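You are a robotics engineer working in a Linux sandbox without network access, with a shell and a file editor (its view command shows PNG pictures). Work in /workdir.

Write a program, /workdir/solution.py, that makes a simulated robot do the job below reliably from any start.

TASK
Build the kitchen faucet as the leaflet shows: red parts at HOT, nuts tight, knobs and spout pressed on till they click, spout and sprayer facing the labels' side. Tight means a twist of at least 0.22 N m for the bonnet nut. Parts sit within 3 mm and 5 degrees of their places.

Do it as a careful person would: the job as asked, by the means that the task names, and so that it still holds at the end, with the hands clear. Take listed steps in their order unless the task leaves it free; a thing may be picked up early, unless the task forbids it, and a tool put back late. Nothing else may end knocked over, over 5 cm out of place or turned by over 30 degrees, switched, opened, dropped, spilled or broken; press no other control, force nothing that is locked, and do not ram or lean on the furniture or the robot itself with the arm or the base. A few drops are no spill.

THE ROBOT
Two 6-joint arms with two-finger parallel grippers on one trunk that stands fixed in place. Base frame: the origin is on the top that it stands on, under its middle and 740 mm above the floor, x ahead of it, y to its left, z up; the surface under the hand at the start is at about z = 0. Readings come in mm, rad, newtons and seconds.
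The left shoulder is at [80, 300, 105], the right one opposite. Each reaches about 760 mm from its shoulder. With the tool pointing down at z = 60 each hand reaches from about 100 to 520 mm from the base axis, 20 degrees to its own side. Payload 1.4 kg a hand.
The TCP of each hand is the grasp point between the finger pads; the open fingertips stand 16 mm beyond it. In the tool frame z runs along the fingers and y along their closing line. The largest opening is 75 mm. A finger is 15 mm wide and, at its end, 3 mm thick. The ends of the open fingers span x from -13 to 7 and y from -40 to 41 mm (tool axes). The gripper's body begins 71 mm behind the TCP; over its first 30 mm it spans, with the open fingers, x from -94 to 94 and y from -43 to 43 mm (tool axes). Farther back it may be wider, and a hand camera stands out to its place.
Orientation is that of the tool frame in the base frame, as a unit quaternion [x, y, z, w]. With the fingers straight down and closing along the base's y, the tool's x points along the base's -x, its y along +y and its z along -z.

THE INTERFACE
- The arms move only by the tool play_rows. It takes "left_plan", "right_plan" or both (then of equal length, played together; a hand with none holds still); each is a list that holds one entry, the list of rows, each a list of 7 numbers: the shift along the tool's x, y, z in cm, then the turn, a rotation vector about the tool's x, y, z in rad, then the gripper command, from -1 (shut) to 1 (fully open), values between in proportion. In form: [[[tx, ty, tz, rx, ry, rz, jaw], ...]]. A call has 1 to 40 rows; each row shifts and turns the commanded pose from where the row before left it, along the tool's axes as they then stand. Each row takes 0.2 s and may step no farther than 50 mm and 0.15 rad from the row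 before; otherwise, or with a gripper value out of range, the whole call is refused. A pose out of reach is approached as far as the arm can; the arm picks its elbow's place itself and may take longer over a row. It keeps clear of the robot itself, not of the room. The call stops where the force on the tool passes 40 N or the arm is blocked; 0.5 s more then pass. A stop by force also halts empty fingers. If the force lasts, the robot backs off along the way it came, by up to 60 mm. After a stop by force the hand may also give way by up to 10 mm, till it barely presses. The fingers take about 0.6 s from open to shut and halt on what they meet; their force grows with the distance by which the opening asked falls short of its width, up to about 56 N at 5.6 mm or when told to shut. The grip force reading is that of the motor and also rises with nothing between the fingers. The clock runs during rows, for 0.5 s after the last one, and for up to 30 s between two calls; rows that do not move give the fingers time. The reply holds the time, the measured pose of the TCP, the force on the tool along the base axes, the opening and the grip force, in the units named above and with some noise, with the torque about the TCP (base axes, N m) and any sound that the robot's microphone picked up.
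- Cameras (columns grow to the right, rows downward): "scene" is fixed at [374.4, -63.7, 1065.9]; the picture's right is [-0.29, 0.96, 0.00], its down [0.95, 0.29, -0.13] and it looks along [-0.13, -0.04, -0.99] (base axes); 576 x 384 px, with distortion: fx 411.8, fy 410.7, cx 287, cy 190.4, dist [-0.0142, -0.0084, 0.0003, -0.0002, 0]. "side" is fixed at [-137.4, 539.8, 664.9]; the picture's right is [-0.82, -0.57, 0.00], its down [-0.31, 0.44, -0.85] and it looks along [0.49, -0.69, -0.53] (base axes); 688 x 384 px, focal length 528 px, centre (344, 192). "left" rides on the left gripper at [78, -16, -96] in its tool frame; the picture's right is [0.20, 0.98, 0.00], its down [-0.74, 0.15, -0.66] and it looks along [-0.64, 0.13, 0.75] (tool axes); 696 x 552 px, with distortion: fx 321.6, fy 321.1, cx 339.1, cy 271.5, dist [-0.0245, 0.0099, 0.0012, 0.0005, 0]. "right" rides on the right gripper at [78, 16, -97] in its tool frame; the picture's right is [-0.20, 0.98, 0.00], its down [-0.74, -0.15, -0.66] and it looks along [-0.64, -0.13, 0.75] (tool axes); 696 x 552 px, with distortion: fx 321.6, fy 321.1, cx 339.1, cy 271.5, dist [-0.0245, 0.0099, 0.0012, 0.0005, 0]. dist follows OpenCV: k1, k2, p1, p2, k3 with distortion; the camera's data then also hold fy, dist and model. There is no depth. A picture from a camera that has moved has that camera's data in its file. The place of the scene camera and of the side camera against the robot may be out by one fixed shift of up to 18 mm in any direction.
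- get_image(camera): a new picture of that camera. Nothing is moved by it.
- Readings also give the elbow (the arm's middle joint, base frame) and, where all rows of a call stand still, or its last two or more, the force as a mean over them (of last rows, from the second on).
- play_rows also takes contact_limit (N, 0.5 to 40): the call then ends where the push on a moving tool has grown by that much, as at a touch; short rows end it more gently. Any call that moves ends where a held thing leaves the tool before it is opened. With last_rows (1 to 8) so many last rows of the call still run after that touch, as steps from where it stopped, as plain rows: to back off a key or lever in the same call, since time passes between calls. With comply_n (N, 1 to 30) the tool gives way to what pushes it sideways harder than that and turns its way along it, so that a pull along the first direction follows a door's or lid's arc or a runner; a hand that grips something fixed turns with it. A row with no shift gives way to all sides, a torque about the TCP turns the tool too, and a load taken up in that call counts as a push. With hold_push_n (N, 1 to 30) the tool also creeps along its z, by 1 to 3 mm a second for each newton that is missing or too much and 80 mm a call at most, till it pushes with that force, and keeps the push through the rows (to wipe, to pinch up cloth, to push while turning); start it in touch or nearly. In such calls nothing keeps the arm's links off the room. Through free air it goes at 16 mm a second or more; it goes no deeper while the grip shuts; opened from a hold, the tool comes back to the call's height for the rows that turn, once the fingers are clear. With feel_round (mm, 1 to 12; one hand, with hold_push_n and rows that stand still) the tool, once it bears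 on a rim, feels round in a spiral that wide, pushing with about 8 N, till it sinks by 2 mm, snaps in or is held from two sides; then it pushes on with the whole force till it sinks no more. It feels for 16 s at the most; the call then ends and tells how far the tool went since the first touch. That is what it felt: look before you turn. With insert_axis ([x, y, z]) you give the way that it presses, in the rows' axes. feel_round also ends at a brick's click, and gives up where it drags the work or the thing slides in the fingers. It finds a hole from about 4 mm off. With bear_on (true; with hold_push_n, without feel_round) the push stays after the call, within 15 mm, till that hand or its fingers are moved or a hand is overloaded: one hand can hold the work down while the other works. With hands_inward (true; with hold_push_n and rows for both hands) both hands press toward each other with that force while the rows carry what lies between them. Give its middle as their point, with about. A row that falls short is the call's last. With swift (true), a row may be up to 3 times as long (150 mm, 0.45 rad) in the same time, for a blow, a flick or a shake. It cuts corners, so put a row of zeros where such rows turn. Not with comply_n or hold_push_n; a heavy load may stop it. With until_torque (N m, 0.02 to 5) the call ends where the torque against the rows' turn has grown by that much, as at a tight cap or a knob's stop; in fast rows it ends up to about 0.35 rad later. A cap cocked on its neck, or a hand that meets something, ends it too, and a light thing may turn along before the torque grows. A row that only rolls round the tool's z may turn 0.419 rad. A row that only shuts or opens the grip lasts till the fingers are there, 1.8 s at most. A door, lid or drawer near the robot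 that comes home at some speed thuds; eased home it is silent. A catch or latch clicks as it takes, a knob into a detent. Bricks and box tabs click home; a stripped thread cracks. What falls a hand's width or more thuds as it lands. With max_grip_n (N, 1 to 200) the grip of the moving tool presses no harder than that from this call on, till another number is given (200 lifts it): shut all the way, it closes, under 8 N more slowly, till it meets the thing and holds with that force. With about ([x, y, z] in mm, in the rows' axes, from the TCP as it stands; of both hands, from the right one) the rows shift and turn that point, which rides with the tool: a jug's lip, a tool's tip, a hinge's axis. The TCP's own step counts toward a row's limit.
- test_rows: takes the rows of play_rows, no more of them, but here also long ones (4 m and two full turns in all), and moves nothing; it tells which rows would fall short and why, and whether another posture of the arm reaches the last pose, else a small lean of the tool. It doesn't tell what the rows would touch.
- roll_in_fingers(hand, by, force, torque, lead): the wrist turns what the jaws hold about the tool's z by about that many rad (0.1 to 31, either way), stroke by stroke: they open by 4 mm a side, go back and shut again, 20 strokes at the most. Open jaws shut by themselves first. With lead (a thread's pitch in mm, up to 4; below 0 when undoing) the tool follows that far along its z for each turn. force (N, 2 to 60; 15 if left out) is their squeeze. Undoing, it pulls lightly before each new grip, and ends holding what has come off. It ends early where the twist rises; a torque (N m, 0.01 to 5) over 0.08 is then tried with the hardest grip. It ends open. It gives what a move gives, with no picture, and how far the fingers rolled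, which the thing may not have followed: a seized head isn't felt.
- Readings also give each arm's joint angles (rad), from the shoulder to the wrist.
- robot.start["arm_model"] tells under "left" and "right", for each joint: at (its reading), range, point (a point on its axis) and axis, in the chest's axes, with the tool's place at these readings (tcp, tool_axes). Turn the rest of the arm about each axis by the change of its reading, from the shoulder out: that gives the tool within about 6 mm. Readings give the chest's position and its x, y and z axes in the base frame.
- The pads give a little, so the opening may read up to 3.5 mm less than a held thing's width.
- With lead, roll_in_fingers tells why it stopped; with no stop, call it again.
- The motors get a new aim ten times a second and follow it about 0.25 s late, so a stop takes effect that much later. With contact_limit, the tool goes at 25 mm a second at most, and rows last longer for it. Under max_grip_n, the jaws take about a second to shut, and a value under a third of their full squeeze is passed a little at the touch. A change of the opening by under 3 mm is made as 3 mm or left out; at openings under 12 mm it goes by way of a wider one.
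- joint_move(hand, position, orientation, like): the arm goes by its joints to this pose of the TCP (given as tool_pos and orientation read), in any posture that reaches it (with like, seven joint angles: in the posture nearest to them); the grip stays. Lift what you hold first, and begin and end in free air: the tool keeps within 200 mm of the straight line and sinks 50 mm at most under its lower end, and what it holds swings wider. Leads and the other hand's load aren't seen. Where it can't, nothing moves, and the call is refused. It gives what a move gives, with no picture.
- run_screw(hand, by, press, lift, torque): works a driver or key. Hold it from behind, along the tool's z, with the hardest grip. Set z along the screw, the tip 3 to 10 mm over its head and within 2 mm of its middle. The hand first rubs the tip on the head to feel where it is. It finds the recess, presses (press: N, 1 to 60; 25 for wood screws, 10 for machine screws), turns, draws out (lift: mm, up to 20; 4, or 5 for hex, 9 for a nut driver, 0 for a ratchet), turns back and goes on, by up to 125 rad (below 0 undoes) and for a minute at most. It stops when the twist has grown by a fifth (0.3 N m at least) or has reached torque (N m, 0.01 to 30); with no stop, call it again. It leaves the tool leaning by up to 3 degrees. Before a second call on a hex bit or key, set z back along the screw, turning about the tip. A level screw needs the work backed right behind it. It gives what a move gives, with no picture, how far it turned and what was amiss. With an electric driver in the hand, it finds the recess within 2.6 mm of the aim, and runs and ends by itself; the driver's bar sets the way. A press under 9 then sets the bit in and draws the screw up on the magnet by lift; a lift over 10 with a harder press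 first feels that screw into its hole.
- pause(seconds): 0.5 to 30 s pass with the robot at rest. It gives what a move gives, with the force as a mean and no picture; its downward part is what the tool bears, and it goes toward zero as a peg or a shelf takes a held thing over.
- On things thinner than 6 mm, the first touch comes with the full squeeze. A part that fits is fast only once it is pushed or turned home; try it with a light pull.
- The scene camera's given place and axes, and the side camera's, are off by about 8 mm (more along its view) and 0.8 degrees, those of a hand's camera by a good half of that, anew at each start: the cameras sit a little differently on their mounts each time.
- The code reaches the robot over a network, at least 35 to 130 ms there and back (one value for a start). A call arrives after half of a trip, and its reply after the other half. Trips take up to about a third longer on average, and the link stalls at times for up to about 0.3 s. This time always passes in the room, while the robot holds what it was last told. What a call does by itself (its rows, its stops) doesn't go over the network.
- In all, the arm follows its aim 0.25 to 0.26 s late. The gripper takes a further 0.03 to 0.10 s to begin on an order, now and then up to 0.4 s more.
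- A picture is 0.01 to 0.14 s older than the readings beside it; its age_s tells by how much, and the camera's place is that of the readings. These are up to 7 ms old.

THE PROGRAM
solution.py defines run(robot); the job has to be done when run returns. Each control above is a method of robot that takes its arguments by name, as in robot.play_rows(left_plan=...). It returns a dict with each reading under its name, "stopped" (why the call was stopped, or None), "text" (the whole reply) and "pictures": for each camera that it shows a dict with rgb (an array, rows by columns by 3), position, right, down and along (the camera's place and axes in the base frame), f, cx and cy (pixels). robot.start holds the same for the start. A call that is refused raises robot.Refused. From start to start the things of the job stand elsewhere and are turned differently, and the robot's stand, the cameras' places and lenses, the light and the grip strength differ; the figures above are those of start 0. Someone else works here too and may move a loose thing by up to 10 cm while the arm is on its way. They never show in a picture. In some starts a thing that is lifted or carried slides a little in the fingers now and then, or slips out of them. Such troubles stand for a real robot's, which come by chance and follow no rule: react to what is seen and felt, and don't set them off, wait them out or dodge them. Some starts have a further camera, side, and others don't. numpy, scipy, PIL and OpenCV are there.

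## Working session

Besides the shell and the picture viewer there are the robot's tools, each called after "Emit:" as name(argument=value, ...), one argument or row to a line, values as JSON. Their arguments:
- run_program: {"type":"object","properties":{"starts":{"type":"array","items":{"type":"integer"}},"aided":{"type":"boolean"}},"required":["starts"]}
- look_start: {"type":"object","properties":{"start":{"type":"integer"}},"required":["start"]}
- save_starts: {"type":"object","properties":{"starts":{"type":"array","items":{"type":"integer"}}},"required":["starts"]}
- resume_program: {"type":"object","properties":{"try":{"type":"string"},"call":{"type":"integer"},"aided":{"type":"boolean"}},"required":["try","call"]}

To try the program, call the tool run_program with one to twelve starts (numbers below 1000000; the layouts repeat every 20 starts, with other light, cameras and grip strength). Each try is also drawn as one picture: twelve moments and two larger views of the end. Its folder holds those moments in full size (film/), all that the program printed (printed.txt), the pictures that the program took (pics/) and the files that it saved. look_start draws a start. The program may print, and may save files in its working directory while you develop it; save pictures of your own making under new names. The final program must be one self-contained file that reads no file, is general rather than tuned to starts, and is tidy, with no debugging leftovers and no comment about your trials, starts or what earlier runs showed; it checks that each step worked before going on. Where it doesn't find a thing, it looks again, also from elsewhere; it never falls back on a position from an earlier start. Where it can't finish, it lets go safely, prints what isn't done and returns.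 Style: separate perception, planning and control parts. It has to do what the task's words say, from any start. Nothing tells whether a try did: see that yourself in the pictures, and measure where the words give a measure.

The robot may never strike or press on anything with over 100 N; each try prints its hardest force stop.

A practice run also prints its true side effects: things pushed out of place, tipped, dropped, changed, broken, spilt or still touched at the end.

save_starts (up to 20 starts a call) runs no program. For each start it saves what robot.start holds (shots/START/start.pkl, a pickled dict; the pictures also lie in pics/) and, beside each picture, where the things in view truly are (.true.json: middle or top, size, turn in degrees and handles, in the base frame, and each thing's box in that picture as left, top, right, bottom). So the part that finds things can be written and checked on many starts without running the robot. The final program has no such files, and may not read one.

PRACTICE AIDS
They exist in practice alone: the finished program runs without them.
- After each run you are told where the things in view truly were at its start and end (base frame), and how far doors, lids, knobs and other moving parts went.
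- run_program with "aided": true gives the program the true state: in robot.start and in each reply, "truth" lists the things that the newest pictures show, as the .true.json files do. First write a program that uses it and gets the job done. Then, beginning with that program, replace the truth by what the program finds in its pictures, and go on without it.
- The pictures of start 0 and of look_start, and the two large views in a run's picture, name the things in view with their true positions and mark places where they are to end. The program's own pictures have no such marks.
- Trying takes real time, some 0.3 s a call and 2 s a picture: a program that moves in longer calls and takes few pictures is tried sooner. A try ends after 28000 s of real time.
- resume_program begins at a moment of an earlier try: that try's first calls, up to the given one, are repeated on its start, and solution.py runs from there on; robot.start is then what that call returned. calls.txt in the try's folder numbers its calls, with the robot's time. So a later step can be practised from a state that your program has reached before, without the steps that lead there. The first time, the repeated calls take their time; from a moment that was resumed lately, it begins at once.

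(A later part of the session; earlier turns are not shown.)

```bash
cd /workdir && cat src/34_world.py src/32_belief.py
```

```text
# ======================================================================================
# Perception: where the hands, the cameras and the things truly are
# ======================================================================================

def doubt(across, up, lean, yaw):
    """The spreads of a pose: sideways and upward in mm, lean and yaw in degrees."""
    return np.array([across, across, up, lean * DEG, lean * DEG, yaw * DEG])


def read_joints(reply, hand):
    """The joint readings, with the left arm's mirrored back, and refined by the finer reading of the tool's place."""
    joints = np.array(reply[hand + "_joint angles"], float)[[0, 1, 3, 4, 5, 6]]
    if hand == "left":
        joints = joints * [-1, 1, 1, 1, -1, -1] + [0, 0, 0, 0, np.pi, 0]
    places = tool_pose(hand, joints + np.vstack([np.zeros(6), 1e-4 * np.eye(6)]))[:, :3, 3]
    slopes = (places[1:] - places[0]) / 1e-4
    return joints + slopes @ np.linalg.solve(slopes.T @ slopes + 1e4 * np.eye(3), reply[hand + "_tool_pos"] - places[0])


class Posture:
    """One or many sets of an arm's joint readings."""

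    def __init__(self, hand, joints):
        self.hand, self.joints, self.levers = hand, joints, levers(hand, joints)


class Thing:
    """A rigid thing. Its anchor is its pose on its parent: the base (None), a hand, or another thing."""
    SIZE_DOUBT = 0.001

    def __init__(self, name, shape, symmetry=2 * np.pi):
        self.name, self.shape, self.symmetry, self.parent, self.anchor = name, shape, symmetry, None, None
        self.spots = {colour: scattered(shape.skin(3.0, colour), 150) for colour in shape.colours if colour != "chrome"}
        self.points = scattered(shape.skin(3.0), int(min(40 + shape.radius, 200)))


Fit = namedtuple("Fit", "support likeness share")


class World:
    """The best knowledge of every pose, with the errors of the arms' readings and of the cameras' places."""
    OFFSETS, SAG = np.array([0.6, 0.7, 1.1, 1.8, 1.5, 3.0]) * DEG, np.array([0, 1, 1, 1, 1, 0]) * 0.5 * DEG
    PLAY = np.array([0.14, 0.06, 0.06, 0.09, 0.1, 0.1]) * DEG
    TINT_BINS = np.arange(0.04, 0.3, 0.01), np.arange(0.14, 0.38, 0.01)

    def __init__(self, start):
        self.belief, self.things, self.clutter = Belief(), [], None
        self.postures, self.gaps, self.looked_from, self.stated, self.table_tints = {}, {}, {}, {}, {}
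        self.read(start)
        for hand in HANDS:
            self.belief.restart((hand, "joints"), np.r_[self.OFFSETS, self.SAG / 2 + 1e-6], np.r_[np.zeros(6), self.SAG])
            self.belief.restart((hand, "base"), doubt(15, 8, 0.35, 0.01), [0, 0, 0, 0, -0.75 * DEG, 0])
            self.belief.restart((hand, "play"), self.PLAY)
            self.belief.restart((hand, "camera"), doubt(5, 5, 0.35, 0.35))
            self.stated[hand] = inverse(tool_pose(hand, self.joints(hand))) @ stated_pose(start["pictures"][hand])
            self.looked_from[hand], self.table_tints[hand] = self.postures[hand], 0
        for hand in HANDS:
            self.belief.learn(lambda x: self.frame(hand, x)[:3, 3], start[hand + "_tool_pos"], 2.0)

    def read(self, reply):
        for hand in HANDS:
            self.postures[hand], self.gaps[hand] = Posture(hand, read_joints(reply, hand)), reply[hand + "_finger_gap"]

    def joints(self, hand):
        return self.postures[hand].joints

    def group(self, key, unknowns=None):
        return (self.belief.mean if unknowns is None else unknowns)[self.belief.slots[key]]

    def play_kept(self, posture):
        """The share of each joint's play, as last seen, that still holds in this posture."""
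        moved = posture.joints - self.looked_from[posture.hand].joints
        return np.exp(-(moved / 0.005) ** 2 - np.linalg.norm(moved, axis=-1, keepdims=True) / 0.4)

    def joint_errors(self, posture, unknowns=None):
        errors, play = self.group((posture.hand, "joints"), unknowns), self.group((posture.hand, "play"), unknowns)
        return errors[:6] + errors[6:] * posture.levers + self.play_kept(posture) * play

    def footing(self, hand, unknowns=None):
        """How the whole arm is displaced from where its readings have it."""
        return nudged(pose(SHOULDER[hand]), self.group((hand, "base"), unknowns)) @ pose(-SHOULDER[hand])

    def tool(self, posture, unknowns=None):
        """The tool's true pose at one or many sets of readings."""
        joints = posture.joints + self.joint_errors(posture, unknowns)
        return self.footing(posture.hand, unknowns) @ tool_pose(posture.hand, joints)

    def readings_for(self, hand, tool):
        """The joint readings at one or many true poses of the tool."""
        joints = joints_for(hand, inverse(self.footing(hand)) @ tool)
        return joints - self.joint_errors(Posture(hand, joints - self.joint_errors(Posture(hand, joints))))

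    def frame(self, of, unknowns=None):
        """The true pose of a hand's tool or of a thing."""
        if of in HANDS:
            return self.tool(self.postures[of], unknowns)
        return np.eye(4) if of is None else self.frame(of.parent, unknowns) @ self.seat(of, unknowns)

    def seat(self, thing, unknowns=None):
        """The thing's pose on its parent. In a hand it turns about the fingers, elsewhere about its own origin."""
        change = self.group(thing, unknowns)
        return nudge(change) @ thing.anchor if thing.parent in HANDS else nudged(thing.anchor, change)

    def mount(self, hand, unknowns=None):
        return nudged(CAMERA_MOUNT[hand], self.group((hand, "camera"), unknowns))

    def camera(self, posture, unknowns=None):
        return self.tool(posture, unknowns) @ self.mount(posture.hand, unknowns)

    def keys(self, of):
        if of in HANDS:
            return [(of, "base"), (of, "joints"), (of, "play")]
        return [of] + self.keys(of.parent) if of else []

    def put(self, thing, frame, spread, parent=None):
        """Starts afresh with a thing at a pose on a parent."""
        thing.parent, thing.anchor = parent, frame
        self.belief.restart(thing, spread)
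        self.belief.restart((thing, "size"), [thing.SIZE_DOUBT])
        if thing not in self.things:
            self.things.append(thing)

    def state(self):
        return self.belief.mean.copy(), self.belief.covariance.copy(), dict(self.looked_from)

    def restore(self, state):
        self.belief.mean, self.belief.covariance = (np.pad(part, (0, len(self.belief.mean) - len(part))) for part in state[:2])
        self.looked_from = dict(state[2])

    def forget(self, thing):
        self.things = [other for other in self.things if thing not in self.keys(other)]

    def held_by(self, hand):
        return next((thing for thing in self.things if thing.parent == hand), None)

    def view(self, hand, picture):
        """Makes a view of a new picture, with the robot's own gripper masked and its colours sorted."""
        self.postures[hand] = Posture(hand, joints_for(hand, stated_pose(picture) @ inverse(self.stated[hand])))
        view = View(picture, self.postures[hand], self.camera(self.postures[hand]))
        for piece in gripper_pieces(hand, self.gaps[hand]):
            view.cover(view.clear, carry(self.frame(hand), piece), 3)
        for other in HANDS:
            centres, radii = link_balls(other, self.joints(other))
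            if other != hand:
                centres, radii = arm_balls(other, self.joints(other), self.frame(other), self.gaps[other])
            for centre, radius in zip(centres[radii > 10], radii[radii > 10]):
                view.cover(view.clear, centre + (radius + 10) * BALL, 1)
        tint = tints(view.rgb)
        maps = colour_maps(tint - self.table_tint(view, tint).astype(np.float32), ramp(view.rgb.max(2), 235, 250))
        view.colours = {colour: (255 * likeness + 0.5).astype(np.uint8) for colour, likeness in maps.items()}
        return view

    def table_tint(self, view, tint):
        """The commonest wood-like tint on the table, over all of this camera's pictures."""
        local = carry(inverse(view.camera), lattice([np.arange(40.0, 560, 8), np.arange(-600.0, 400, 8), [0.0]]))
        pixels = view.pixels(local[local[:, 2] > 50])
        found = sample(tint, pixels[view.shows(pixels)])
        counts = np.histogram2d(found[:, 0], found[:, 1], self.TINT_BINS)[0]
        self.table_tints[view.posture.hand] += ndimage.gaussian_filter(counts, 1.5)
        peak = np.unravel_index(self.table_tints[view.posture.hand].argmax(), counts.shape)
        hue = np.array([bins[k] + 0.005 for bins, k in zip(self.TINT_BINS, peak)])
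        wood = found[np.linalg.norm(found[:, :2] - hue, axis=1) < 0.05]
        return np.r_[hue, np.median(wood[:, 2]) if len(wood) > 40 else np.median(tint[..., 2]) + 0.2]

    def unexplained(self, view):
        """A mask of the view's pixels that show neither the robot nor a known thing."""
        mask = view.clear.copy()
        for shape, frame in [(STAND, np.eye(4))] + [(thing.shape, self.frame(thing)) for thing in self.things]:
            for piece in shape.pieces:
                view.cover(mask, carry(frame, piece), 2)
        return mask

    def attend(self, view):
        """Turns to a view: the joints' play there is only partly what it was in the view before."""
        hand = view.posture.hand
        if self.looked_from[hand] is not view.posture:
            kept = self.play_kept(view.posture)
            self.belief.loosen((hand, "play"), self.PLAY * np.sqrt(1.02 - kept ** 2), kept)
            self.belief.loosen((hand, "joints"), np.r_[self.OFFSETS, self.SAG] * 0.01)
            self.looked_from[hand] = view.posture

    def visible(self, view, thing, points, unknowns):
        """Which of the thing's points nothing else hides."""
        camera = self.camera(view.posture, unknowns)
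        places = carry(self.frame(thing, unknowns), points)
        local = carry(inverse(camera), places)
        keep = (local[:, 2] > 20) & view.shows(view.pixels(local))
        for other in self.things:
            if other is not thing and keep.any():
                inward = inverse(self.frame(other, unknowns))
                keep[keep] = ~other.shape.hides(carry(inward, places[keep]), carry(inward, camera[:3, 3]), 0.8)
        return keep

    def sight(self, view, thing):
        """The share of a thing that a view should show."""
        return self.visible(view, thing, thing.points[:30], self.belief.mean).mean()

    def outline(self, view, thing, unknowns):
        """The edges that a thing should show. It may look a little larger or smaller than it is, as if nearer or farther."""
        def to_camera(x):
            frame = inverse(self.camera(view.posture, x)) @ self.frame(thing, x)
            return pose(self.group((thing, "size"), x) * carry(frame, thing.shape.middle)) @ frame

        hand, eye = view.posture.hand, inverse(to_camera(unknowns))[:3, 3]
        spacing = max(1.2, 3 * np.linalg.norm(eye - thing.shape.middle) / view.focal[0])
        points, directions = thing.shape.edges(eye, spacing)
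        keep = self.visible(view, thing, points, unknowns)
        if keep.sum() < 12:
            return None
        keys = {(hand, "camera"), (thing, "size")} | set(self.keys(hand)) ^ set(self.keys(thing))
        return Outline(view, points[keep], directions[keep], to_camera, unknowns, self.belief.columns(keys), keep.mean())

    def spots(self, view, thing, unknowns):
        """Points of each colour that show on the thing."""
        eye, found = carry(inverse(self.frame(thing, unknowns)), self.camera(view.posture, unknowns)[:3, 3]), {}
        for colour, points in thing.spots.items():
            points = points[thing.shape.distance(points + 3 * unit(eye - points)) > 1.2]
            points = points[~thing.shape.hides(points, eye)]
            points = points[self.visible(view, thing, points, unknowns)]
            if len(points) > 3:
                found[colour] = points[::-(-len(points) // 40)]
        return found

    def best_fit(self, outline, spots, tries):
        """Searches the outline's range of doubt and fits it at the likeliest places; gives the best unknowns."""
        fits = [self.belief.fit([outline], (4, 2.5), guess)[0] for guess in self.belief.guesses(outline, spots, tries)]
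        fits.append(self.belief.fit([outline], (2,))[0])
        return max(fits, key=lambda x: outline.support(x) + 0.5 * outline.likeness(x, spots))

    def measure(self, view, thing, least=0.45, tries=3):
        """Fits a thing to a view, and learns from that if at least so much of its outline is there."""
        self.attend(view)
        outline = self.outline(view, thing, self.belief.mean)
        if outline is None:
            return Fit(0.0, 0.0, 0.0)
        spots = self.spots(view, thing, self.belief.mean)
        unknowns = self.best_fit(outline, spots, tries)
        outline = self.outline(view, thing, unknowns) or outline
        unknowns, covariance = self.belief.fit([outline], (3, 2), unknowns)
        fit = Fit(outline.support(unknowns), outline.likeness(unknowns, spots), outline.share)
        if fit.support >= least:
            self.belief.mean, self.belief.covariance = unknowns, covariance
        return fit

    def follow(self, view, thing, spreads):
        """Measures a thing with more and more doubt added, and keeps the best fit. Tells whether that is a fair one."""
        before, best, state = self.state(), 0.0, None
        for number, spread in enumerate(spreads):
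            if number < 2 or best < 0.6:
                self.restore(before)
                self.belief.loosen(thing, spread)
                support = self.measure(view, thing, 0.0, 4).support - 0.05 * number
                if support > best:
                    best, state = support, self.state()
        self.restore(state if best > 0.4 else before)
        return best > 0.4

    def better_yaw(self, view, thing):
        """Tries all yaws of a thing whose yaw shows only in small features. Tells whether another one was taken."""
        anchor, yaws, merits = thing.anchor, np.arange(0, thing.symmetry, 6 * DEG), []
        for yaw in yaws:
            thing.anchor = anchor @ spin(z=yaw)
            outline = self.outline(view, thing, self.belief.mean)
            merits.append(outline.boldness(self.belief.mean) if outline else 0.0)
        better = max(merits) > merits[0] + 3
        thing.anchor = anchor @ spin(z=yaws[np.argmax(merits)]) if better else anchor
        self.last_merits = merits  # DEV
        return better

    def measure_mount(self, hand, pictures):
        """Finds the camera's place on the tool from the open fingers; a mean of pictures blurs their background."""
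        blend = dict(pictures[0], rgb=np.mean([picture["rgb"] for picture in pictures], 0))
        outline = Outline(View(blend, None, np.eye(4)), *finger_edges(hand, FULL_GAP),
                          lambda x: inverse(self.mount(hand, x)), self.belief.mean,
                          self.belief.columns([(hand, "camera")]))
        self.belief.mean, self.belief.covariance = self.belief.fit([outline], (2, 2), self.best_fit(outline, {}, 6))
        return outline.support(self.belief.mean)


class Outline:
    """The edges that a thing shows in a view, and how they move with a filter's unknowns."""

    def __init__(self, view, points, directions, to_camera, unknowns, columns, share=1.0):
        self.view, self.points, self.directions, self.to_camera, self.share = view, points, directions, to_camera, share
        self.gains, frame = np.zeros((6, len(unknowns))), to_camera(unknowns)
        for column in columns:
            step = 1e-4 * (np.arange(len(unknowns)) == column)
            self.gains[:, column] = difference(to_camera(unknowns + step), frame) / 1e-4

    def place(self, unknowns, points=None):
        """The points' pixels, and how these move with a nudge of the thing in the camera's frame."""
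        frame = self.to_camera(unknowns)
        local = carry(frame, self.points if points is None else points)
        depth = np.maximum(local[:, 2], 5.0)[:, None, None]
        slopes = np.concatenate([np.broadcast_to(np.eye(2), (len(local), 2, 2)), -local[:, :2, None] / depth], 2)
        slopes = slopes * self.view.focal[:, None] / depth
        return self.view.pixels(local), np.concatenate([slopes, np.cross((local - frame[:3, 3])[:, None], slopes)], 2)

    def normals(self, unknowns):
        frame = self.to_camera(unknowns)
        return self.view.normals(carry(frame, self.points), self.directions @ frame[:3, :3].T)

    def match(self, unknowns, window):
        """For each point: how far its edge lies off, how a nudge changes that, and how far to trust it."""
        (pixels, slopes), normals = self.place(unknowns), self.normals(unknowns)
        offsets, contrast = self.view.edges(pixels, normals, window)
        trust = contrast ** 2 / (contrast ** 2 + 0.04 ** 2) * self.view.shows(pixels)
        return offsets, np.einsum("ni,nij->nj", normals, slopes), trust

    def likeness(self, unknowns, spots):
        """How well the picture's colours agree with the thing's coloured spots."""
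        shares = [self.view.likeness(colour, self.place(unknowns, points)[0], 1).mean() for colour, points in spots.items()]
        return np.exp(np.mean(np.log(np.add(shares, 0.01)))) if shares else 0.8

    def boldness(self, unknowns):
        """The contrast across all of the outline, less what plain ground would give."""
        return np.sum(self.view.contrast(self.place(unknowns)[0], self.normals(unknowns), 1.3) - 0.33)

    def support(self, unknowns):
        """The share of the points that have an edge right where they show; long straight runs count less."""
        offsets, _, trust = self.match(unknowns, 2)
        shown, normals = self.view.shows(self.place(unknowns)[0]), self.normals(unknowns)
        weights = shown / (0.2 + np.mean(np.exp(25 * ((normals @ normals[::3].T) ** 2 - 1)), 1))
        return weights @ (trust * (np.abs(offsets) < 0.9)) / max(weights.sum(), 25)


class Belief:
    """A Kalman filter over named groups of unknowns."""
    PIXEL_NOISE = 1.5

    def __init__(self):
        self.slots, self.mean, self.covariance = {}, np.zeros(0), np.zeros((0, 0))

    def restart(self, key, spread, mean=0.0):
        if key not in self.slots:
            self.slots[key] = slice(len(self.mean), len(self.mean) + len(spread))
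            self.mean, self.covariance = np.pad(self.mean, (0, len(spread))), np.pad(self.covariance, (0, len(spread)))
        self.loosen(key, spread, keep=0.0)
        self.mean[self.slots[key]] = mean

    def loosen(self, key, spread, keep=1.0):
        """Keeps a share of a group's values and adds doubt to them."""
        slot, keep = self.slots[key], np.broadcast_to(keep, np.shape(spread))
        self.mean[slot] *= keep
        self.covariance[slot] *= keep[:, None]
        self.covariance[:, slot] *= keep
        self.covariance[slot, slot] += np.diag(np.square(spread))

    def columns(self, keys):
        return [k for key in keys for k in range(len(self.mean))[self.slots[key]]]

    def learn(self, predict, observed, noise):
        """Takes in that a function of the unknowns was observed to have these values."""
        expected = predict(self.mean)
        slopes = np.array([predict(self.mean + step) - expected for step in 1e-4 * np.eye(len(self.mean))]).T / 1e-4
        cross = self.covariance @ slopes.T
        gain = cross @ np.linalg.inv(slopes @ cross + np.diag(np.broadcast_to(noise, expected.shape) ** 2))
        self.mean, self.covariance = self.mean + gain @ (observed - expected), self.covariance - gain @ cross.T

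    def fit(self, outlines, windows, start=None):
        """The mean and covariance that the outlines' edges lead to; nothing is changed yet."""
        gains = np.vstack([outline.gains for outline in outlines])
        cross = self.covariance @ gains.T
        spread, unknowns = gains @ cross, self.mean if start is None else start
        for window in windows:
            matches = [outline.match(unknowns, window) for outline in outlines]
            offsets, trust = (np.concatenate([match[k] for match in matches]) for k in (0, 2))
            slopes = block_diag(*[match[1] for match in matches])
            wanted = offsets + slopes @ gains @ (unknowns - self.mean)
            for scale in np.maximum(window * np.array([0.6, 0.4, 0.3, 0.2, 0.2]), 0.5):
                misses = wanted - slopes @ (gains @ (unknowns - self.mean))
                weighted = slopes.T * trust / (1 + (misses / scale) ** 2) ** 2 / self.PIXEL_NOISE ** 2
                told = weighted @ slopes
                share = np.linalg.inv(np.eye(len(told)) + told @ spread)
                unknowns = self.mean + cross @ share @ weighted @ wanted
        covariance = self.covariance - cross @ share @ told @ cross.T
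        return unknowns, (covariance + covariance.T) / 2

    def guesses(self, outline, spots, count):
        """Searches the range of doubt, coarse to fine, for where the outline and its coloured spots fit best."""
        cross = self.covariance @ outline.gains.T
        sizes, axes = np.linalg.eigh(outline.gains @ cross)
        sizes = np.maximum(sizes, 1e-12)
        few = np.linspace(0, len(outline.points) - 1, min(len(outline.points), 120)).astype(int)
        pixels, slopes = (a[few] for a in outline.place(self.mean))
        normals, root = outline.normals(self.mean)[few], axes * np.sqrt(sizes)
        _, reach, modes = np.linalg.svd(slopes.reshape(-1, 6) @ root / np.sqrt(len(few)), full_matrices=False)
        nudges = root @ modes.T
        spots = {colour: outline.place(self.mean, points) for colour, points in spots.items()}

        def merits(cells, step):
            total = outline.view.contrast(pixels + np.einsum("nij,cj->cni", slopes @ nudges, cells), normals, step).mean(1)
            for colour, (places, moves) in spots.items():
                places = places + np.einsum("nij,cj->cni", moves @ nudges, cells)
                total += outline.view.likeness(colour, places, step).mean(1) / len(spots)
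            return total - 0.004 * np.sum(cells ** 2, 1)

        step = 1.5
        while np.prod(2 * np.floor(3.2 * reach / step) + 1) > 6000:
            step *= 1.25
        cells = lattice([np.arange(-n, n + 1) for n in np.floor(3.2 * reach / step)]) * step / reach
        cells = cells[np.linalg.norm(cells, axis=1) < 4]
        while True:
            cells = spread_out(cells, merits(cells, step), step / reach, 3 * count)
            if step < 2:
                break
            step /= 2
            around = lattice([(-1, 0, 1) if 2.5 * r > step else (0,) for r in reach]) * step / reach
            cells = (cells[:, None] + around[np.count_nonzero(around, axis=1) <= 3]).reshape(-1, 6)
        return [self.mean + cross @ (axes / sizes) @ axes.T @ nudges @ cell for cell in cells[:count]]


def spread_out(cells, merits, apart, count):
    """The best cells, none of them a close neighbour of a better one."""
    chosen, merits = [], merits.copy()
    while len(chosen) < count and np.isfinite(merits.max()):
        chosen.append(cells[merits.argmax()])
        merits[np.all(np.abs(cells - chosen[-1]) < np.multiply(1.01, apart), 1)] = -np.inf
    return np.array(chosen)
```

```bash
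cd /workdir && cat src/22_arm_model.py src/30_view.py && cat dev/dbg.py && cat lg crop
```

```text
# ======================================================================================
# The robot's arms and grippers
# ======================================================================================

HANDS = ("left", "right")
OTHER = dict(zip(HANDS, HANDS[::-1]))
SIDE = {"left": 1.0, "right": -1.0}
SHOULDER = {hand: np.array([60.0, 300.0 * SIDE[hand], 105.0]) for hand in HANDS}
FULL_GAP = 75.0
UPPER_ARM, FOREARM, FOREARM_BEND = 264.0, np.hypot(245.0, 60.0), np.arctan2(60.0, 245.0)
WRIST_LINK, WRIST_IN_TOOL = 74.0, np.array([-44.0, 0.0, -166.3])
GRIPPER_MIDDLE = np.array([-44.0, 0.0, -110.0])
JOINT_LOW = np.array([-2.58, -1.536, 0.035, -1.536, 0.035, -2.059])
JOINT_HIGH = np.array([2.58, 2.059, 3.054, 1.536, 3.107, 2.059])
LINK_PLACES = [(0, 0.45), (0, 0.6), (0, 0.8), (1, 0), (2, 0), (2, 0.2), (2, 0.4), (2, 0.6), (2, 0.8), (3, 0), (3, 0.5)]
STIFFNESS = np.array([80.0, 80.0, 80.0, 10.0, 10.0, 10.0])
FINGER_TIP = np.array([6.0, 0.0, 15.7])
POINTING_DOWN = np.diag([-1.0, 1.0, -1.0])


def aim(yaw, pitch=0.0):
    """The tool's rotation with the fingers down, leaning by pitch toward the heading yaw, closing level."""
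    return turn((0, 0, yaw)) @ turn((0, -pitch, 0)) @ POINTING_DOWN


def about_axis(axis, angles):
    out = np.zeros(np.shape(angles) + (3, 3))
    i, j = (axis + 1) % 3, (axis + 2) % 3
    out[..., axis, axis] = 1
    out[..., i, i] = out[..., j, j] = np.cos(angles)
    out[..., j, i], out[..., i, j] = np.sin(angles), -np.sin(angles)
    return out


def links(hand, joints):
    """Shoulder, elbow, the forearm's bend and the two wrist points, and the tool's pose, for one or many postures."""
    swing, shoulder, elbow, pitch, yaw, roll = np.moveaxis(joints, -1, 0)
    lean = np.pi - shoulder - elbow - pitch
    outward = np.stack([np.cos(swing), np.sin(swing), 0 * swing], -1)
    points = [SHOULDER[hand] + 20 * outward]
    for length, angle in ((UPPER_ARM, shoulder), (60.0, shoulder + elbow - np.pi / 2), (245.0, shoulder + elbow),
                          (WRIST_LINK, np.pi - lean)):
        points.append(points[-1] + length * (np.sin(angle)[..., None] * outward + np.cos(angle)[..., None] * UP))
    tool = np.zeros(np.shape(swing) + (4, 4))
    tool[..., :3, :3] = (about_axis(2, swing) @ about_axis(1, -lean) @ about_axis(0, np.pi / 2 - yaw)
                         @ POINTING_DOWN @ about_axis(2, roll))
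    tool[..., :3, 3], tool[..., 3, 3] = points[-1] - tool[..., :3, :3] @ WRIST_IN_TOOL, 1
    return np.stack(points, -2), tool


def tool_pose(hand, joints):
    return links(hand, joints)[1]


def joints_for(hand, tool):
    """The joint angles, elbow up, for one or many poses of the tool; not a number where out of reach."""
    wrist = tool[..., :3, 3] + tool[..., :3, :3] @ WRIST_IN_TOOL - SHOULDER[hand]
    swing = np.arctan2(wrist[..., 1], wrist[..., 0])
    local = about_axis(2, -swing) @ tool[..., :3, :3]
    x, z = local[..., 0], local[..., 2]
    lean = np.arctan2(z[..., 0], -z[..., 2])
    out = np.hypot(wrist[..., 0], wrist[..., 1]) - 20 - WRIST_LINK * np.sin(lean)
    up = wrist[..., 2] + WRIST_LINK * np.cos(lean)
    span = np.hypot(out, up)
    cosine = (UPPER_ARM ** 2 + span ** 2 - FOREARM ** 2) / (2 * UPPER_ARM * span)
    shoulder = np.arctan2(out, up) - np.arccos(np.where(np.abs(cosine) <= 1, cosine, np.nan))
    forearm = np.arctan2(out - UPPER_ARM * np.sin(shoulder), up - UPPER_ARM * np.cos(shoulder)) % (2 * np.pi) + FOREARM_BEND
    rest = -np.stack([np.cos(lean), 0 * lean, np.sin(lean)], -1)
    roll = np.arctan2(np.sum(np.cross(rest, x) * z, -1), np.sum(rest * x, -1))
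    return np.stack([swing, shoulder, forearm - shoulder, np.pi - forearm - lean,
                     np.arccos(np.clip(z[..., 1], -1, 1)), roll], -1)


def joint_room(joints):
    """How far the nearest joint is from its end, or the arm from being stretched out."""
    slack = 0.35 * (joints[..., 2] - FOREARM_BEND) ** 2 - 0.005
    return np.nan_to_num(np.minimum(np.minimum(joints - JOINT_LOW, JOINT_HIGH - joints).min(-1), slack), nan=-1.0)


def levers(hand, joints):
    """How strongly the gripper's weight turns each joint, 1 being a lever of 300 mm."""
    return give(hand, joints, -UP, GRIPPER_MIDDLE) * STIFFNESS / 0.3


def give(hand, joints, force, point):
    """How far past one or many postures the joints must be sent to press with a force at a point of the tool."""
    tools = tool_pose(hand, joints[..., None, :] + np.vstack([np.zeros(6), 1e-3 * np.eye(6)]))
    work = np.sum((np.sum(tools[..., :3, :3] * point, -1) + tools[..., :3, 3]) * force, -1)
    return (work[..., 1:] - work[..., :1]) / STIFFNESS


def mirrored(hand, points):
    """Points of the right gripper, placed on the given one; the left is its mirror image."""
    return np.asarray(points, float) * [1, -SIDE[hand], 1]


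def camera_mount(hand):
    """Where the hand's camera is meant to sit on the tool."""
    axes = mirrored(hand, [(-0.203, 0.979, 0), (-0.739, -0.1535, -0.656), (-0.642, -0.133, 0.755)])
    u, _, v = np.linalg.svd(axes.T * [-SIDE[hand], 1, 1])
    return pose(mirrored(hand, (78, 17, -96)), u @ v)


CAMERA_MOUNT = {hand: camera_mount(hand) for hand in HANDS}


def finger_edges(hand, gap):
    """The fingers' straight edges that the hand's own camera sees against the background."""
    lines = [[(6, gap / 2 + 24.9, -61.8), (-45, gap / 2 + 24.9, -61.8)]]
    for side in (-1, 1):
        pad = [(6, 0, 15.7), (-7.8, 0, 15.1), (-39, 0, -29.1)]
        back = [(6, 2.3, 15.7), (6, 7.3, -12.1), (6, 22, -46.7)]
        for corners in (pad, back):
            corners = (np.array(corners) + [0, gap / 2, 0]) * [1, side, 1]
            lines += zip(corners, corners[1:])
    ends = mirrored(hand, lines)
    return stacked(along(0.85 * a + 0.15 * b, 0.15 * a + 0.85 * b, 2.0) for a, b in ends)


def gripper_pieces(hand, gap):
    """The corners of the convex pieces of a gripper, in the tool's frame."""
    levels = [(15.7, -7.8, 2.3), (-12.1, -27, 7.3), (-34, -43, 17), (-47, -60, 22), (-61, -96, 25), (-68, -96, 25)]
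    pieces = [[(x, side * (gap / 2 + y), z) for z, back, thickness in pair for x in (6, back) for y in (0, thickness)]
              for side in (-1, 1) for pair in zip(levels, levels[1:])]
    for xs, ys, zs in (((6, -30), (-gap / 2, 30 - gap / 2), (-61, -70)), ((-2, -92), (-46, 46), (-66, -88)),
                       ((-10, -100), (-32, 32), (-88, -118))):
        pieces.append([(x, y, z) for x in xs for y in ys for z in zs])
    return [mirrored(hand, piece) for piece in pieces]


@functools.cache
def gripper_balls(hand, gap):
    """Balls (x, y, z, radius) that together fill the gripper, its camera and the wrist, in the tool's frame."""
    balls = []
    for z, back, thickness in ((14.5, -7.8, 2.4), (8, -12, 3.6), (0, -18, 5), (-12, -27, 7.3), (-23, -35, 12),
                               (-34, -43, 17), (-47, -60, 22), (-60, -96, 25)):
        radius = thickness / 2
        for x in np.linspace(6 - radius, back + radius, int((6 - back) / max(thickness, 6)) + 2):
            balls += [(x, side * (gap / 2 + radius), z, radius) for side in (-1, 1)]
    balls += [(x, y, -77, 14) for x in np.linspace(-8, -82, 5) for y in np.linspace(-33, 33, 4)]
    balls += [(x, 0, z, 33) for x, z in ((-30, -105), (-70, -105), (-44, -135), (-44, -166), (-44, -195))]
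    balls += [(*point, 9) for point in along((-10, 0, -128), (78, 17, -108), 16)[0]] + [(83, 18, -102, 21)]
    balls = np.array(balls, float)
    return mirrored(hand, balls[:, :3]), balls[:, 3]


def link_balls(hand, joints):
    """Balls along the arm, from above the shoulder to the wrist: their centres and radii."""
    points = links(hand, joints)[0]
    centres = [(1 - share) * points[..., k, :] + share * points[..., k + 1, :] for k, share in LINK_PLACES]
    return np.stack(centres, -2), np.full(len(LINK_PLACES), 36.0)


def arm_balls(hand, joints, tool, gap):
    """The balls of the arm and then those of its gripper."""
    (on_links, thick), (on_tool, thin) = link_balls(hand, joints), gripper_balls(hand, round(gap))
    return np.concatenate([on_links, carry(tool, on_tool)], -2), np.r_[thick, thin]


def stand(mast_margin, column_margin):
    """The mast and the arms' columns."""
    return Shape(Lathe([(0, 0), (50 + mast_margin, 0), (50 + mast_margin, 35), (35 + mast_margin, 40),
                        (33 + mast_margin, 100), (0, 100)], None),
                 Tube(np.linspace((0, 0, 90), (-150, 0, 570), 7), 18 + mast_margin, None),
                 *[Lathe([(0, 0), (37 + column_margin, 0), (37 + column_margin, 135), (0, 135)], None,
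                         shift(*SHOULDER[hand][:2])) for hand in HANDS],
                 *[Slab((24, 96), SHOULDER[hand][1] + np.array([-100, 100]), (0, 4), None) for hand in HANDS])


STAND, KEEP_OUT = stand(0, 0), stand(6, 24)

# ======================================================================================
# Perception: pictures and the fitting of outlines
# ======================================================================================

CONTRAST = np.array([[0.33, 0.34, 0.33], [1.1, -1.1, 0.0], [0.45, 0.45, -0.9]], np.float32)


def stated_pose(picture):
    u, _, v = np.linalg.svd(np.array([picture["right"], picture["down"], picture["along"]], float).T)
    return pose(picture["position"], u @ v)


def ramp(values, start, end):
    return np.clip((values - start) / (end - start), 0, 1)


def tints(rgb):
    """For each pixel the logarithms of red over green, of green over blue, and of green."""
    red, green, blue = np.moveaxis(np.log(cv2.GaussianBlur(rgb, (0, 0), 0.7) + 8), -1, 0)
    return np.stack([red - green, green - blue, green], -1)


def colour_maps(tint, glare):
    """How much each pixel looks like each of the kit's colours, from its tint relative to the table's."""
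    u, v, light = np.moveaxis(tint, -1, 0)
    red, blue = ramp(u - np.maximum(v, 0), 0.2, 0.45), ramp(-u - v, 0.4, 0.65)
    brass, grey = ramp(v - u + np.clip(u, 0, 0.2), 0.18, 0.38), ramp(-u - v, 0.1, 0.22) * (1 - blue)
    table = ramp(np.hypot(u, v), 0.1, 0.05) * ramp(light, -1.5, -1.1)
    table = np.maximum(table, 0.5 * glare * (1 - brass) * (1 - red) * (1 - blue))
    unrest = np.sqrt(np.abs(cv2.GaussianBlur(light ** 2, (0, 0), 2) - cv2.GaussianBlur(light, (0, 0), 2) ** 2))
    return {"red": red, "blue": blue, "brass": brass, "white": grey * ramp(light, -0.9, -0.4),
            "chrome": np.maximum(grey, 0.7 * ramp(unrest, 0.1, 0.25) * (1 - brass)),
            "black": ramp(-u - v, 0.1, 0.22) * ramp(light, -0.3, -0.7),
            "wood": ramp(np.hypot(u - 0.14, v - 0.14), 0.14, 0.07),
            "stone": ramp(u - v, 0.03, 0.09) * (1 - red) * (1 - blue) * (1 - grey),
            "table": table, "bare": cv2.erode(table, np.ones((3, 3)))}


class View:
    """One picture, with the arm's posture and the pose of its camera."""

    def __init__(self, picture, posture, camera):
        self.posture, self.camera = posture, camera
        self.rgb = cv2.GaussianBlur(picture["rgb"].astype(np.float32), (0, 0), 0.6)
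        self.size = np.array(self.rgb.shape[1::-1])
        self.clear = np.pad(np.ones(self.size[::-1] - 8, np.uint8), 4)
        self.colours, self.blurred = {}, {}
        self.focal = np.array([picture["f"], picture.get("fy", picture["f"])], float)
        self.centre = np.array([picture["cx"], picture["cy"]], float)
        self.distortion = np.array(picture.get("dist", np.zeros(5)), float)

    def pixels(self, local):
        """Where points given in the camera's frame show in the picture."""
        xy = np.clip(local[..., :2] / np.maximum(local[..., 2:], 5.0), -2, 2)
        x, y = xy[..., 0], xy[..., 1]
        k1, k2, p1, p2, _ = self.distortion
        r2 = x * x + y * y
        gain = 1 + r2 * (k1 + k2 * r2)
        bent = np.stack([x * gain + 2 * p1 * x * y + p2 * (r2 + 2 * x * x),
                         y * gain + 2 * p2 * x * y + p1 * (r2 + 2 * y * y)], -1)
        return bent * self.focal + self.centre

    def project(self, points):
        return self.pixels(carry(inverse(self.camera), points))

    def cover(self, mask, corners, margin):
        """Clears in a mask what lies behind the convex body with these corners."""
        local = carry(inverse(self.camera), corners)
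        local = local[local[:, 2] > 5]
        if len(local) > 2:
            hull = cv2.convexHull(np.round(self.pixels(local)).astype(np.int32))
            cv2.fillConvexPoly(mask, hull, 0)
            cv2.polylines(mask, [hull], True, 0, 2 * margin)

    def shows(self, pixels):
        return sample(self.clear, pixels) > 0

    def likeness(self, colour, pixels, blur):
        key = colour, max(1, round(blur / 2))
        if key not in self.blurred:
            self.blurred[key] = cv2.GaussianBlur(self.colours[colour], (0, 0), key[1])
        return np.where(self.shows(pixels), sample(self.blurred[key], pixels) / 255, 0.3)

    def normals(self, local, directions):
        step = unit(self.pixels(local + 0.2 * directions) - self.pixels(local))
        return np.stack([-step[..., 1], step[..., 0]], -1)

    def edges(self, pixels, normals, window):
        """For each pixel the likeliest edge along its normal: the offset to it and its contrast."""
        steps = np.arange(-window - 1.5, window + 1.51, 0.5)
        sideways = normals[:, None, None, ::-1] * [1, -1] * np.array([-1.0, 0.0, 1.0])[:, None]
        places = pixels[:, None, None] + steps[:, None, None] * normals[:, None, None] + sideways
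        profile = sample(self.rgb, places).mean(2) @ CONTRAST.T
        slope = np.linalg.norm(profile[:, 2:] - profile[:, :-2], axis=2)
        level = profile[:, :, 0].mean(1, keepdims=True) + 15
        left, middle, right = slope[:, :-2], slope[:, 1:-1], slope[:, 2:]
        peak = (middle > left) & (middle >= right)
        merit = peak * np.sqrt(middle) * np.exp(-0.5 * (steps[2:-2] / window) ** 2 * 2)
        at = np.arange(len(pixels)), merit.argmax(1)
        bend = np.minimum(left[at] - 2 * middle[at] + right[at], -1e-6)
        offset = steps[2:-2][at[1]] + 0.25 * np.clip((left[at] - right[at]) / bend, -1, 1)
        return offset, peak[at] * middle[at] / level[:, 0]

    def contrast(self, pixels, normals, reach):
        """How strongly the picture changes across each pixel's normal, from 0 to 1."""
        a = sample(self.rgb, pixels + reach * normals) @ CONTRAST.T
        b = sample(self.rgb, pixels - reach * normals) @ CONTRAST.T
        change = np.linalg.norm(a - b, axis=-1) / (0.5 * (a[..., 0] + b[..., 0]) + 15)
        return np.where(self.shows(pixels), change / (change + 0.15), 0.25)
"""dev instrumentation of lib"""
from hx import *
import traceback
LOG=open('log.txt','w');CUR={}
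def log(*a): print(f"[{CUR['R'].n} {CUR['R'].last['clock']:.0f}s]",*a,file=LOG,flush=True)
def f1(v): return '['+' '.join('%.1f'%x for x in v)+']'
def pitch_of(T): return round(np.arccos(-T[2,2])/DEG)
class Rec2(Rec):
    def __getattr__(s,name):
        if name.startswith('__') or name=='r': raise AttributeError(name)
        def f(**k):
            r=getattr(s.r,name)(**k);s.n+=1
            if r.get('truth'): s.truth=r['truth']
            if name!='get_image':
                s.last=r;e=extra(r)
                if e: log('  >>',' | '.join(e)[:260])
            return r
        return f
def wrap_(cls,name,after=None,before=None):
    o=getattr(cls,name)
    def f(s,*a,**k):
        b=before(s,*a,**k) if before else None
        r=o(s,*a,**k)
        if after: after(s,r,b,*a,**k)
        return r
    setattr(cls,name,f)
FITS=[]
def m_before(W,v,t,*a,**k): return inverse(W.frame(v.posture.hand))@W.frame(t)
def m_after(W,r,b,v,t,*a,**k):
    F=inverse(W.frame(v.posture.hand))@W.frame(t);d=difference(F,b);FITS.append((t,f'{t.name} {r.support:.2f}/{r.share:.1f} {np.linalg.norm(d[:3]):.1f}mm {np.linalg.norm(d[3:])/DEG:.1f}d'))
wrap_(World,'measure',m_after,m_before)
_watch=Handler.watch
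def watch(s,arm,focus=None):
    FITS.clear();look=arm.look;got=[]
    arm.look=lambda:(got.append(look()),got[0])[1]
    try: return _watch(s,arm,focus)
    finally:
        del arm.look
        log('   see',arm.hand[0],'; '.join(x for _,x in FITS))
        if got: overlay(s.world,got[0],[t for t in dict.fromkeys(t for t,_ in FITS) if t in s.world.things],'o%04d.jpg'%CUR['R'].n)
Handler.watch=watch
def stock(s,r,b,views):
    log('stock',' | '.join(f'{t.name} {f1(s.world.frame(t)[:2,3])} {heading(s.world.frame(t))/DEG:.0f}' for t in s.world.things if t.parent is None))
    miss=[t.name for t in [s.kit.body,s.kit.holder]+s.kit.parts if t not in s.world.things]
    if miss: log('MISSING',miss)
wrap_(Finder,'take_stock',stock)
MER=[]
wrap_(Finder,'find',lambda s,r,b,t,*a:log('  find',t.name,round(r,2)) if r<.5 else None)
def reached(s,r,b,part,plan,place=None):
    arm,c=r;T=(place() if place else s.world.frame(part))@part.approaches[c.grip];log(' reached',part.name,arm.hand,'cost %.1f'%c.cost,'pitch',pitch_of(T),'head %.0f'%(wrap(heading(T)+np.pi)/DEG),'goal',c.goal,'miss',f1(difference(arm.pose(),T)[:3]))
wrap_(Handler,'reach',reached)
wrap_(Handler,'close_on',lambda s,r,b,arm,part,*a:log('  gap',arm.gap(),arm.reply[arm.hand+'_finger_force']))
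def felt(a,r,b,T,*x,**k):
    d=difference(a.pose(),T);log('  felt',f1(d[:3]),f1(d[3:]/DEG),'F',a.reply[a.hand+'_force'])
wrap_(Arm,'feel_to',felt)
def settled(a,r,b,T,*x):
    if CUR['R'].n>b: d=difference(a.pose(),T);log('  settled x%d'%(CUR['R'].n-b),f1(d[:3]),f1(d[3:]/DEG))
wrap_(Arm,'settle',settled,lambda *a:CUR['R'].n)
wrap_(Arm,'bear_down',lambda a,r,b,p:log('  bear %.0f'%p,'moved',f1(difference(a.pose(),b)[:3]),f1(difference(a.pose(),b)[3:]/DEG),'F',a.reply[a.hand+'_force'],'T',a.reply[a.hand+'_wrist_torque']),lambda a,p:a.pose())
_lg=Handler.let_go
def let_go(s,arm,part,*a):
    _lg(s,arm,part,*a)
    if part.parent: log(' left',part.name,f1(np.array(s.offset(part))/[1,1,DEG,DEG]))
Handler.let_go=let_go
def _print(*a): log('!!',*a);SAID.append(' '.join(map(str,a))[:110])
SAID=[];wrap_(Handler,'draw_out',lambda s,r,b,arm,part:log('  drawn',r,'holder',f1(difference(s.world.frame(s.kit.holder),b)/[1,1,1,DEG,DEG,DEG]),arm.reply[arm.hand+'_force']),lambda s,*a:s.world.frame(s.kit.holder))
lib.print=_print
def routed(s,r,b,goal,gap):
    who=[];q=s.world.joints(s.hand);names=['stand']+[t.name for t in s.world.things if t.parent not in HANDS]+['table','other arm','own arm','maybe','clutter']
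    for node,room in r:
        if room<5:
            k,p,l=s.rooms(np.linspace(q,node,14),gap,s.world.held_by(s.hand));m=np.vstack([k,p*0+40,l+15])[:,1:-1];i=np.unravel_index(m.argmin(),m.shape);who.append('%s@%d'%(names[i[0]],i[1]))
        q=node
    log('  route' if not who else '  tight',s.hand[0],[round(float(x[1])) for x in r],*who)
wrap_(Space,'route',routed)
wrap_(Space,'way_out',lambda s,r,b,*a:log('  way_out',f1(r)) if r.any() else None)
wrap_(Placing,'entered',lambda s,r,b:log('  entered' if r else '  RIM',s.part.name,f1(b),'->',f1(s.offset())),lambda s:s.offset())
def truth_of(name):
    return [t for t in (CUR['R'].truth or []) if t['name']==name]
def yawed(W,r,b,v,t):
    m=np.array(W.last_merits);tr=truth_of(t.name)
    log('   yaw',t.name,'was %.0f now %.0f'%(b/DEG,heading(W.frame(t))/DEG),'true',[round(x['yaw']+90) for x in tr],' '.join('%.0f'%x for x in (m-np.median(m))[::1 if len(m)<40 else 2]))
wrap_(World,'better_yaw',yawed,lambda W,v,t:heading(W.frame(t)))
def traced(a,r,b,T,push=0,**k):
    if 'until_torque' in k: log('  stroke',len(T),'rows ->',r,'turned %.1f'%(difference(a.pose(),b)[5]/DEG),'F',a.reply[a.hand+'_force'],'T',a.reply[a.hand+'_wrist_torque'],'gap',a.gap())
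wrap_(Arm,'trace',traced,lambda a,*x,**k:a.pose())
LAG=open('lag.pkl','wb')
def played(a,r,b,poses,**k):
    h=a.hand;pickle.dump(dict(n=CUR['R'].n,hand=h,q0=b[0],c0=b[1],q=a.world.joints(h).copy(),c=joints_for(h,a.command),way=joints_for(h,np.array(poses)),trim=a.trim.copy(),borne=a.borne,k=k,ok=r,F=a.reply[h+'_force'],T=a.reply[h+'_wrist_torque'],by=sys._getframe(2).f_code.co_name,held=getattr(a.world.held_by(h),'name',None)),LAG);LAG.flush()
import sys
wrap_(Arm,'play',played,lambda a,*x,**k:(a.world.joints(a.hand).copy(),joints_for(a.hand,a.command)))
def checkpoint(B,i):
    R=CUR['R']
    for a in B.arms.values(): a.robot=None
    pickle.dump((R.n,i,B),open(f'ck{i:02d}.pkl','wb'))
    for a in B.arms.values(): a.robot=R
def drive(robot,ck=None,stop=99):
    i0=0
    if ck:
        n,i0,B=pickle.load(open(ck,'rb'));R=CUR['R']=Rec2(robot,n)
        for a in B.arms.values(): a.robot=R
    else: R=CUR['R']=Rec2(robot);B=Builder(R)
    try:
        ok=True
        for i,(step,part) in list(enumerate(B.steps()))[i0:stop]:
            checkpoint(B,i);log('STEP',i,step.__name__,part.name);ok=B.attempt(step,part)
            if not ok: break
        B.clear_away();print('DONE' if ok else f'FAILED at {i}','surveys',B.surveys,'|',' | '.join(SAID)[:700])
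    except Exception as e:
        log(traceback.format_exc()[-1500:]);print('CRASH',repr(e),' | '.join(SAID)[:500])
    return B
#!/usr/bin/env python3
import sys,re,glob
d=glob.glob('/workdir/runs/'+sys.argv[1])[0];a,b=int(sys.argv[2]),int(sys.argv[3]);fl=' '.join(sys.argv[4:])
for l in open(d+'/log.txt'):
    m=re.match(r'\[(\d+) (\d+)s\]\s*(.*)',l)
    if not m or not a<=int(m[1])<=b: continue
    t=m[3]
    if 'e' in fl and not re.match(r'!!|STEP|MISS|find|RIM|tight|way_out|>>.*(limit|left the|heard|short|block)',t): continue
    if re.match('route|settled|bear 0|yaw|stock',t) and not any(k in fl and t.startswith(w) for k,w in dict(r='route',t='settled',b='bear',y='yaw',k='stock').items()): continue
    if t.startswith('see'):
        if 's' not in fl: continue
        t=re.sub(r'(\w+ )?(\w{3})\w* ([\d.]+)/[\d.]+ ([\d.]+)mm ([\d.]+)d',lambda m:f'{m[2]} {m[3][1:]} {m[4]}/{m[5]}',t)
    t=t.replace('the force on the tool changed by as much as was asked; the commanded pose now lies on the row\'s line, as far along as the tool got','touch').replace('; the commanded pose is now the measured one','').replace('stopped in ','').replace(' hand)',')')
    print(m[1],t[:(400 if 'w' in fl else 170)])
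#!/usr/bin/env python3
# crop cols scale x0 y0 x1 y1 RUN n n n  -> tmp/a.png from overlay jpgs
import sys,cv2,numpy as np,glob
cols,sc=int(sys.argv[1]),float(sys.argv[2]);b=[int(a) for a in sys.argv[3:7]];ims=[];run=None
import os
if os.path.exists('/workdir/tmp/a.png'): os.remove('/workdir/tmp/a.png')
for a in sys.argv[7:]:
    if '_' in a: run=a;continue
    f=min(glob.glob(f'/workdir/runs/{run}/o*.jpg'),key=lambda f:abs(int(f[-8:-4])-int(a)-.1));a=f[-8:-4]
    i=cv2.imread(f)[b[1]:b[3],b[0]:b[2]]
    i=cv2.resize(i,None,fx=sc,fy=sc,interpolation=cv2.INTER_AREA if sc<1 else cv2.INTER_CUBIC);cv2.putText(i,run[:3]+run[9:]+':'+a,(4,14),0,0.5,(0,255,255),1);ims.append(i)
while len(ims)%cols: ims.append(np.zeros_like(ims[0]))
cv2.imwrite('/workdir/tmp/a.png',np.vstack([np.hstack(ims[k:k+cols]) for k in range(0,len(ims),cols)]))
```

```bash
cd /workdir && for k in 3 4 6 7 8 9; do echo "== $k"; cat runs/033_start$k/printed.txt | head -30; done; ls runs/033_start6 | head -30
```

```text
== 3
DONE surveys 3 | seat deck plate: the deck plate is stuck | seat blue knob: the blue knob is not where it was
== 4
DONE surveys 1 | 
== 6
FAILED at 9 surveys 7 | seat bonnet nut: stopped in row 10 (left hand): the held thing left the tool; the commanded pose is now the me | seat blue knob: stopped in row 5 (left hand): the held thing left the tool; the commanded pose is now the meas | seat blue knob: the blue knob is not to be seen | seat blue knob: the blue knob is not to be seen | seat blue knob: the blue knob is not to be seen | seat blue knob: the blue knob is not to be seen | seat blue knob: the blue knob is not to be seen
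== 7
DONE surveys 5 | seat deck plate: the deck plate is not where it was | seat red cartridge: the red cartridge slid in the fingers | seat red cartridge: stopped in row 15 (right hand): the held thing left the tool; the commanded pose is now th | seat bonnet nut: stopped in row 1 (right hand): the held thing left the tool; the commanded pose is now the me | seat bonnet nut: stopped in row 4 (right hand): the held thing left the tool; the commanded pose is now the me | seat blue knob: the blue knob slid in the fingers
== 8
DONE surveys 1 | 
== 9
DONE surveys 2 | 
calls.txt
ck00.pkl
ck01.pkl
ck02.pkl
ck03.pkl
ck04.pkl
ck05.pkl
ck06.pkl
ck07.pkl
ck08.pkl
ck09.pkl
film
film.png
lag.pkl
log.txt
o0037.jpg
o0040.jpg
o0045.jpg
o0047.jpg
o0051.jpg
o0052.jpg
o0058.jpg
o0063.jpg
o0066.jpg
o0072.jpg
o0074.jpg
o0077.jpg
o0081.jpg
o0083.jpg
o0087.jpg
```

```bash
cd /workdir && ./lg 033_start6 0 2000 e; echo; ./lg 033_start7 0 2000 e
```

```text
0 STEP 0 seat deck plate
33 find holder 0.4
33 find blue cartridge 0.41
64 STEP 1 seat red cartridge
97 STEP 2 seat blue cartridge
112 way_out [-5.0 8.7 0.0]
130 STEP 3 seat bonnet nut
157 STEP 4 tighten bonnet nut
250 STEP 5 seat bonnet nut
264 >> row 10 (left): the held thing left the tool
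264 !! seat bonnet nut: row 10 (left): the held thing left the tool
301 find holder 0.44
334 STEP 6 tighten bonnet nut
382 STEP 7 seat red knob
408 STEP 8 press red knob
422 >> heard: snap
429 STEP 9 seat blue knob
440 >> row 5 (left): the held thing left the tool
440 !! seat blue knob: row 5 (left): the held thing left the tool
478 find blue knob 0.0
478 find holder 0.38
478 MISSING ['blue knob']
478 !! seat blue knob: the blue knob is not to be seen
512 find blue knob 0.0
512 find holder 0.34
512 MISSING ['blue knob']
512 !! seat blue knob: the blue knob is not to be seen
548 find blue knob 0.0
548 find holder 0.38
548 MISSING ['blue knob']
548 !! seat blue knob: the blue knob is not to be seen
582 find blue knob 0.0
582 find holder 0.49
582 MISSING ['blue knob']
582 !! seat blue knob: the blue knob is not to be seen
618 find blue knob 0.0
618 find holder 0.38
618 MISSING ['blue knob']
618 !! seat blue knob: the blue knob is not to be seen

0 STEP 0 seat deck plate
37 !! seat deck plate: the deck plate is not where it was
72 find red cartridge 0.49
81 way_out [17.3 -10.0 0.0]
85 tight r [8, -1] spout@11
101 STEP 1 seat red cartridge
110 way_out [10.0 0.0 0.0]
114 !! seat red cartridge: the red cartridge slid in the fingers
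116 >> row 15 (right): the held thing left the tool
116 !! seat red cartridge: row 15 (right): the held thing left the tool
184 STEP 2 seat blue cartridge
209 STEP 3 seat bonnet nut
238 STEP 4 tighten bonnet nut
320 STEP 5 seat bonnet nut
331 >> row 1 (right): the held thing left the tool
331 !! seat bonnet nut: row 1 (right): the held thing left the tool
380 >> row 4 (right): the held thing left the tool
380 !! seat bonnet nut: row 4 (right): the held thing left the tool
451 STEP 6 tighten bonnet nut
501 STEP 7 seat red knob
526 STEP 8 press red knob
538 >> heard: snap
545 STEP 9 seat blue knob
555 !! seat blue knob: the blue knob slid in the fingers
595 STEP 10 press blue knob
607 >> heard: snap
614 STEP 11 seat spout ring
640 STEP 12 seat spout
671 STEP 13 face spout
671 STEP 14 press spout
683 >> heard: snap
691 STEP 15 face spout
691 STEP 16 seat side sprayer
718 STEP 17 face side sprayer
```

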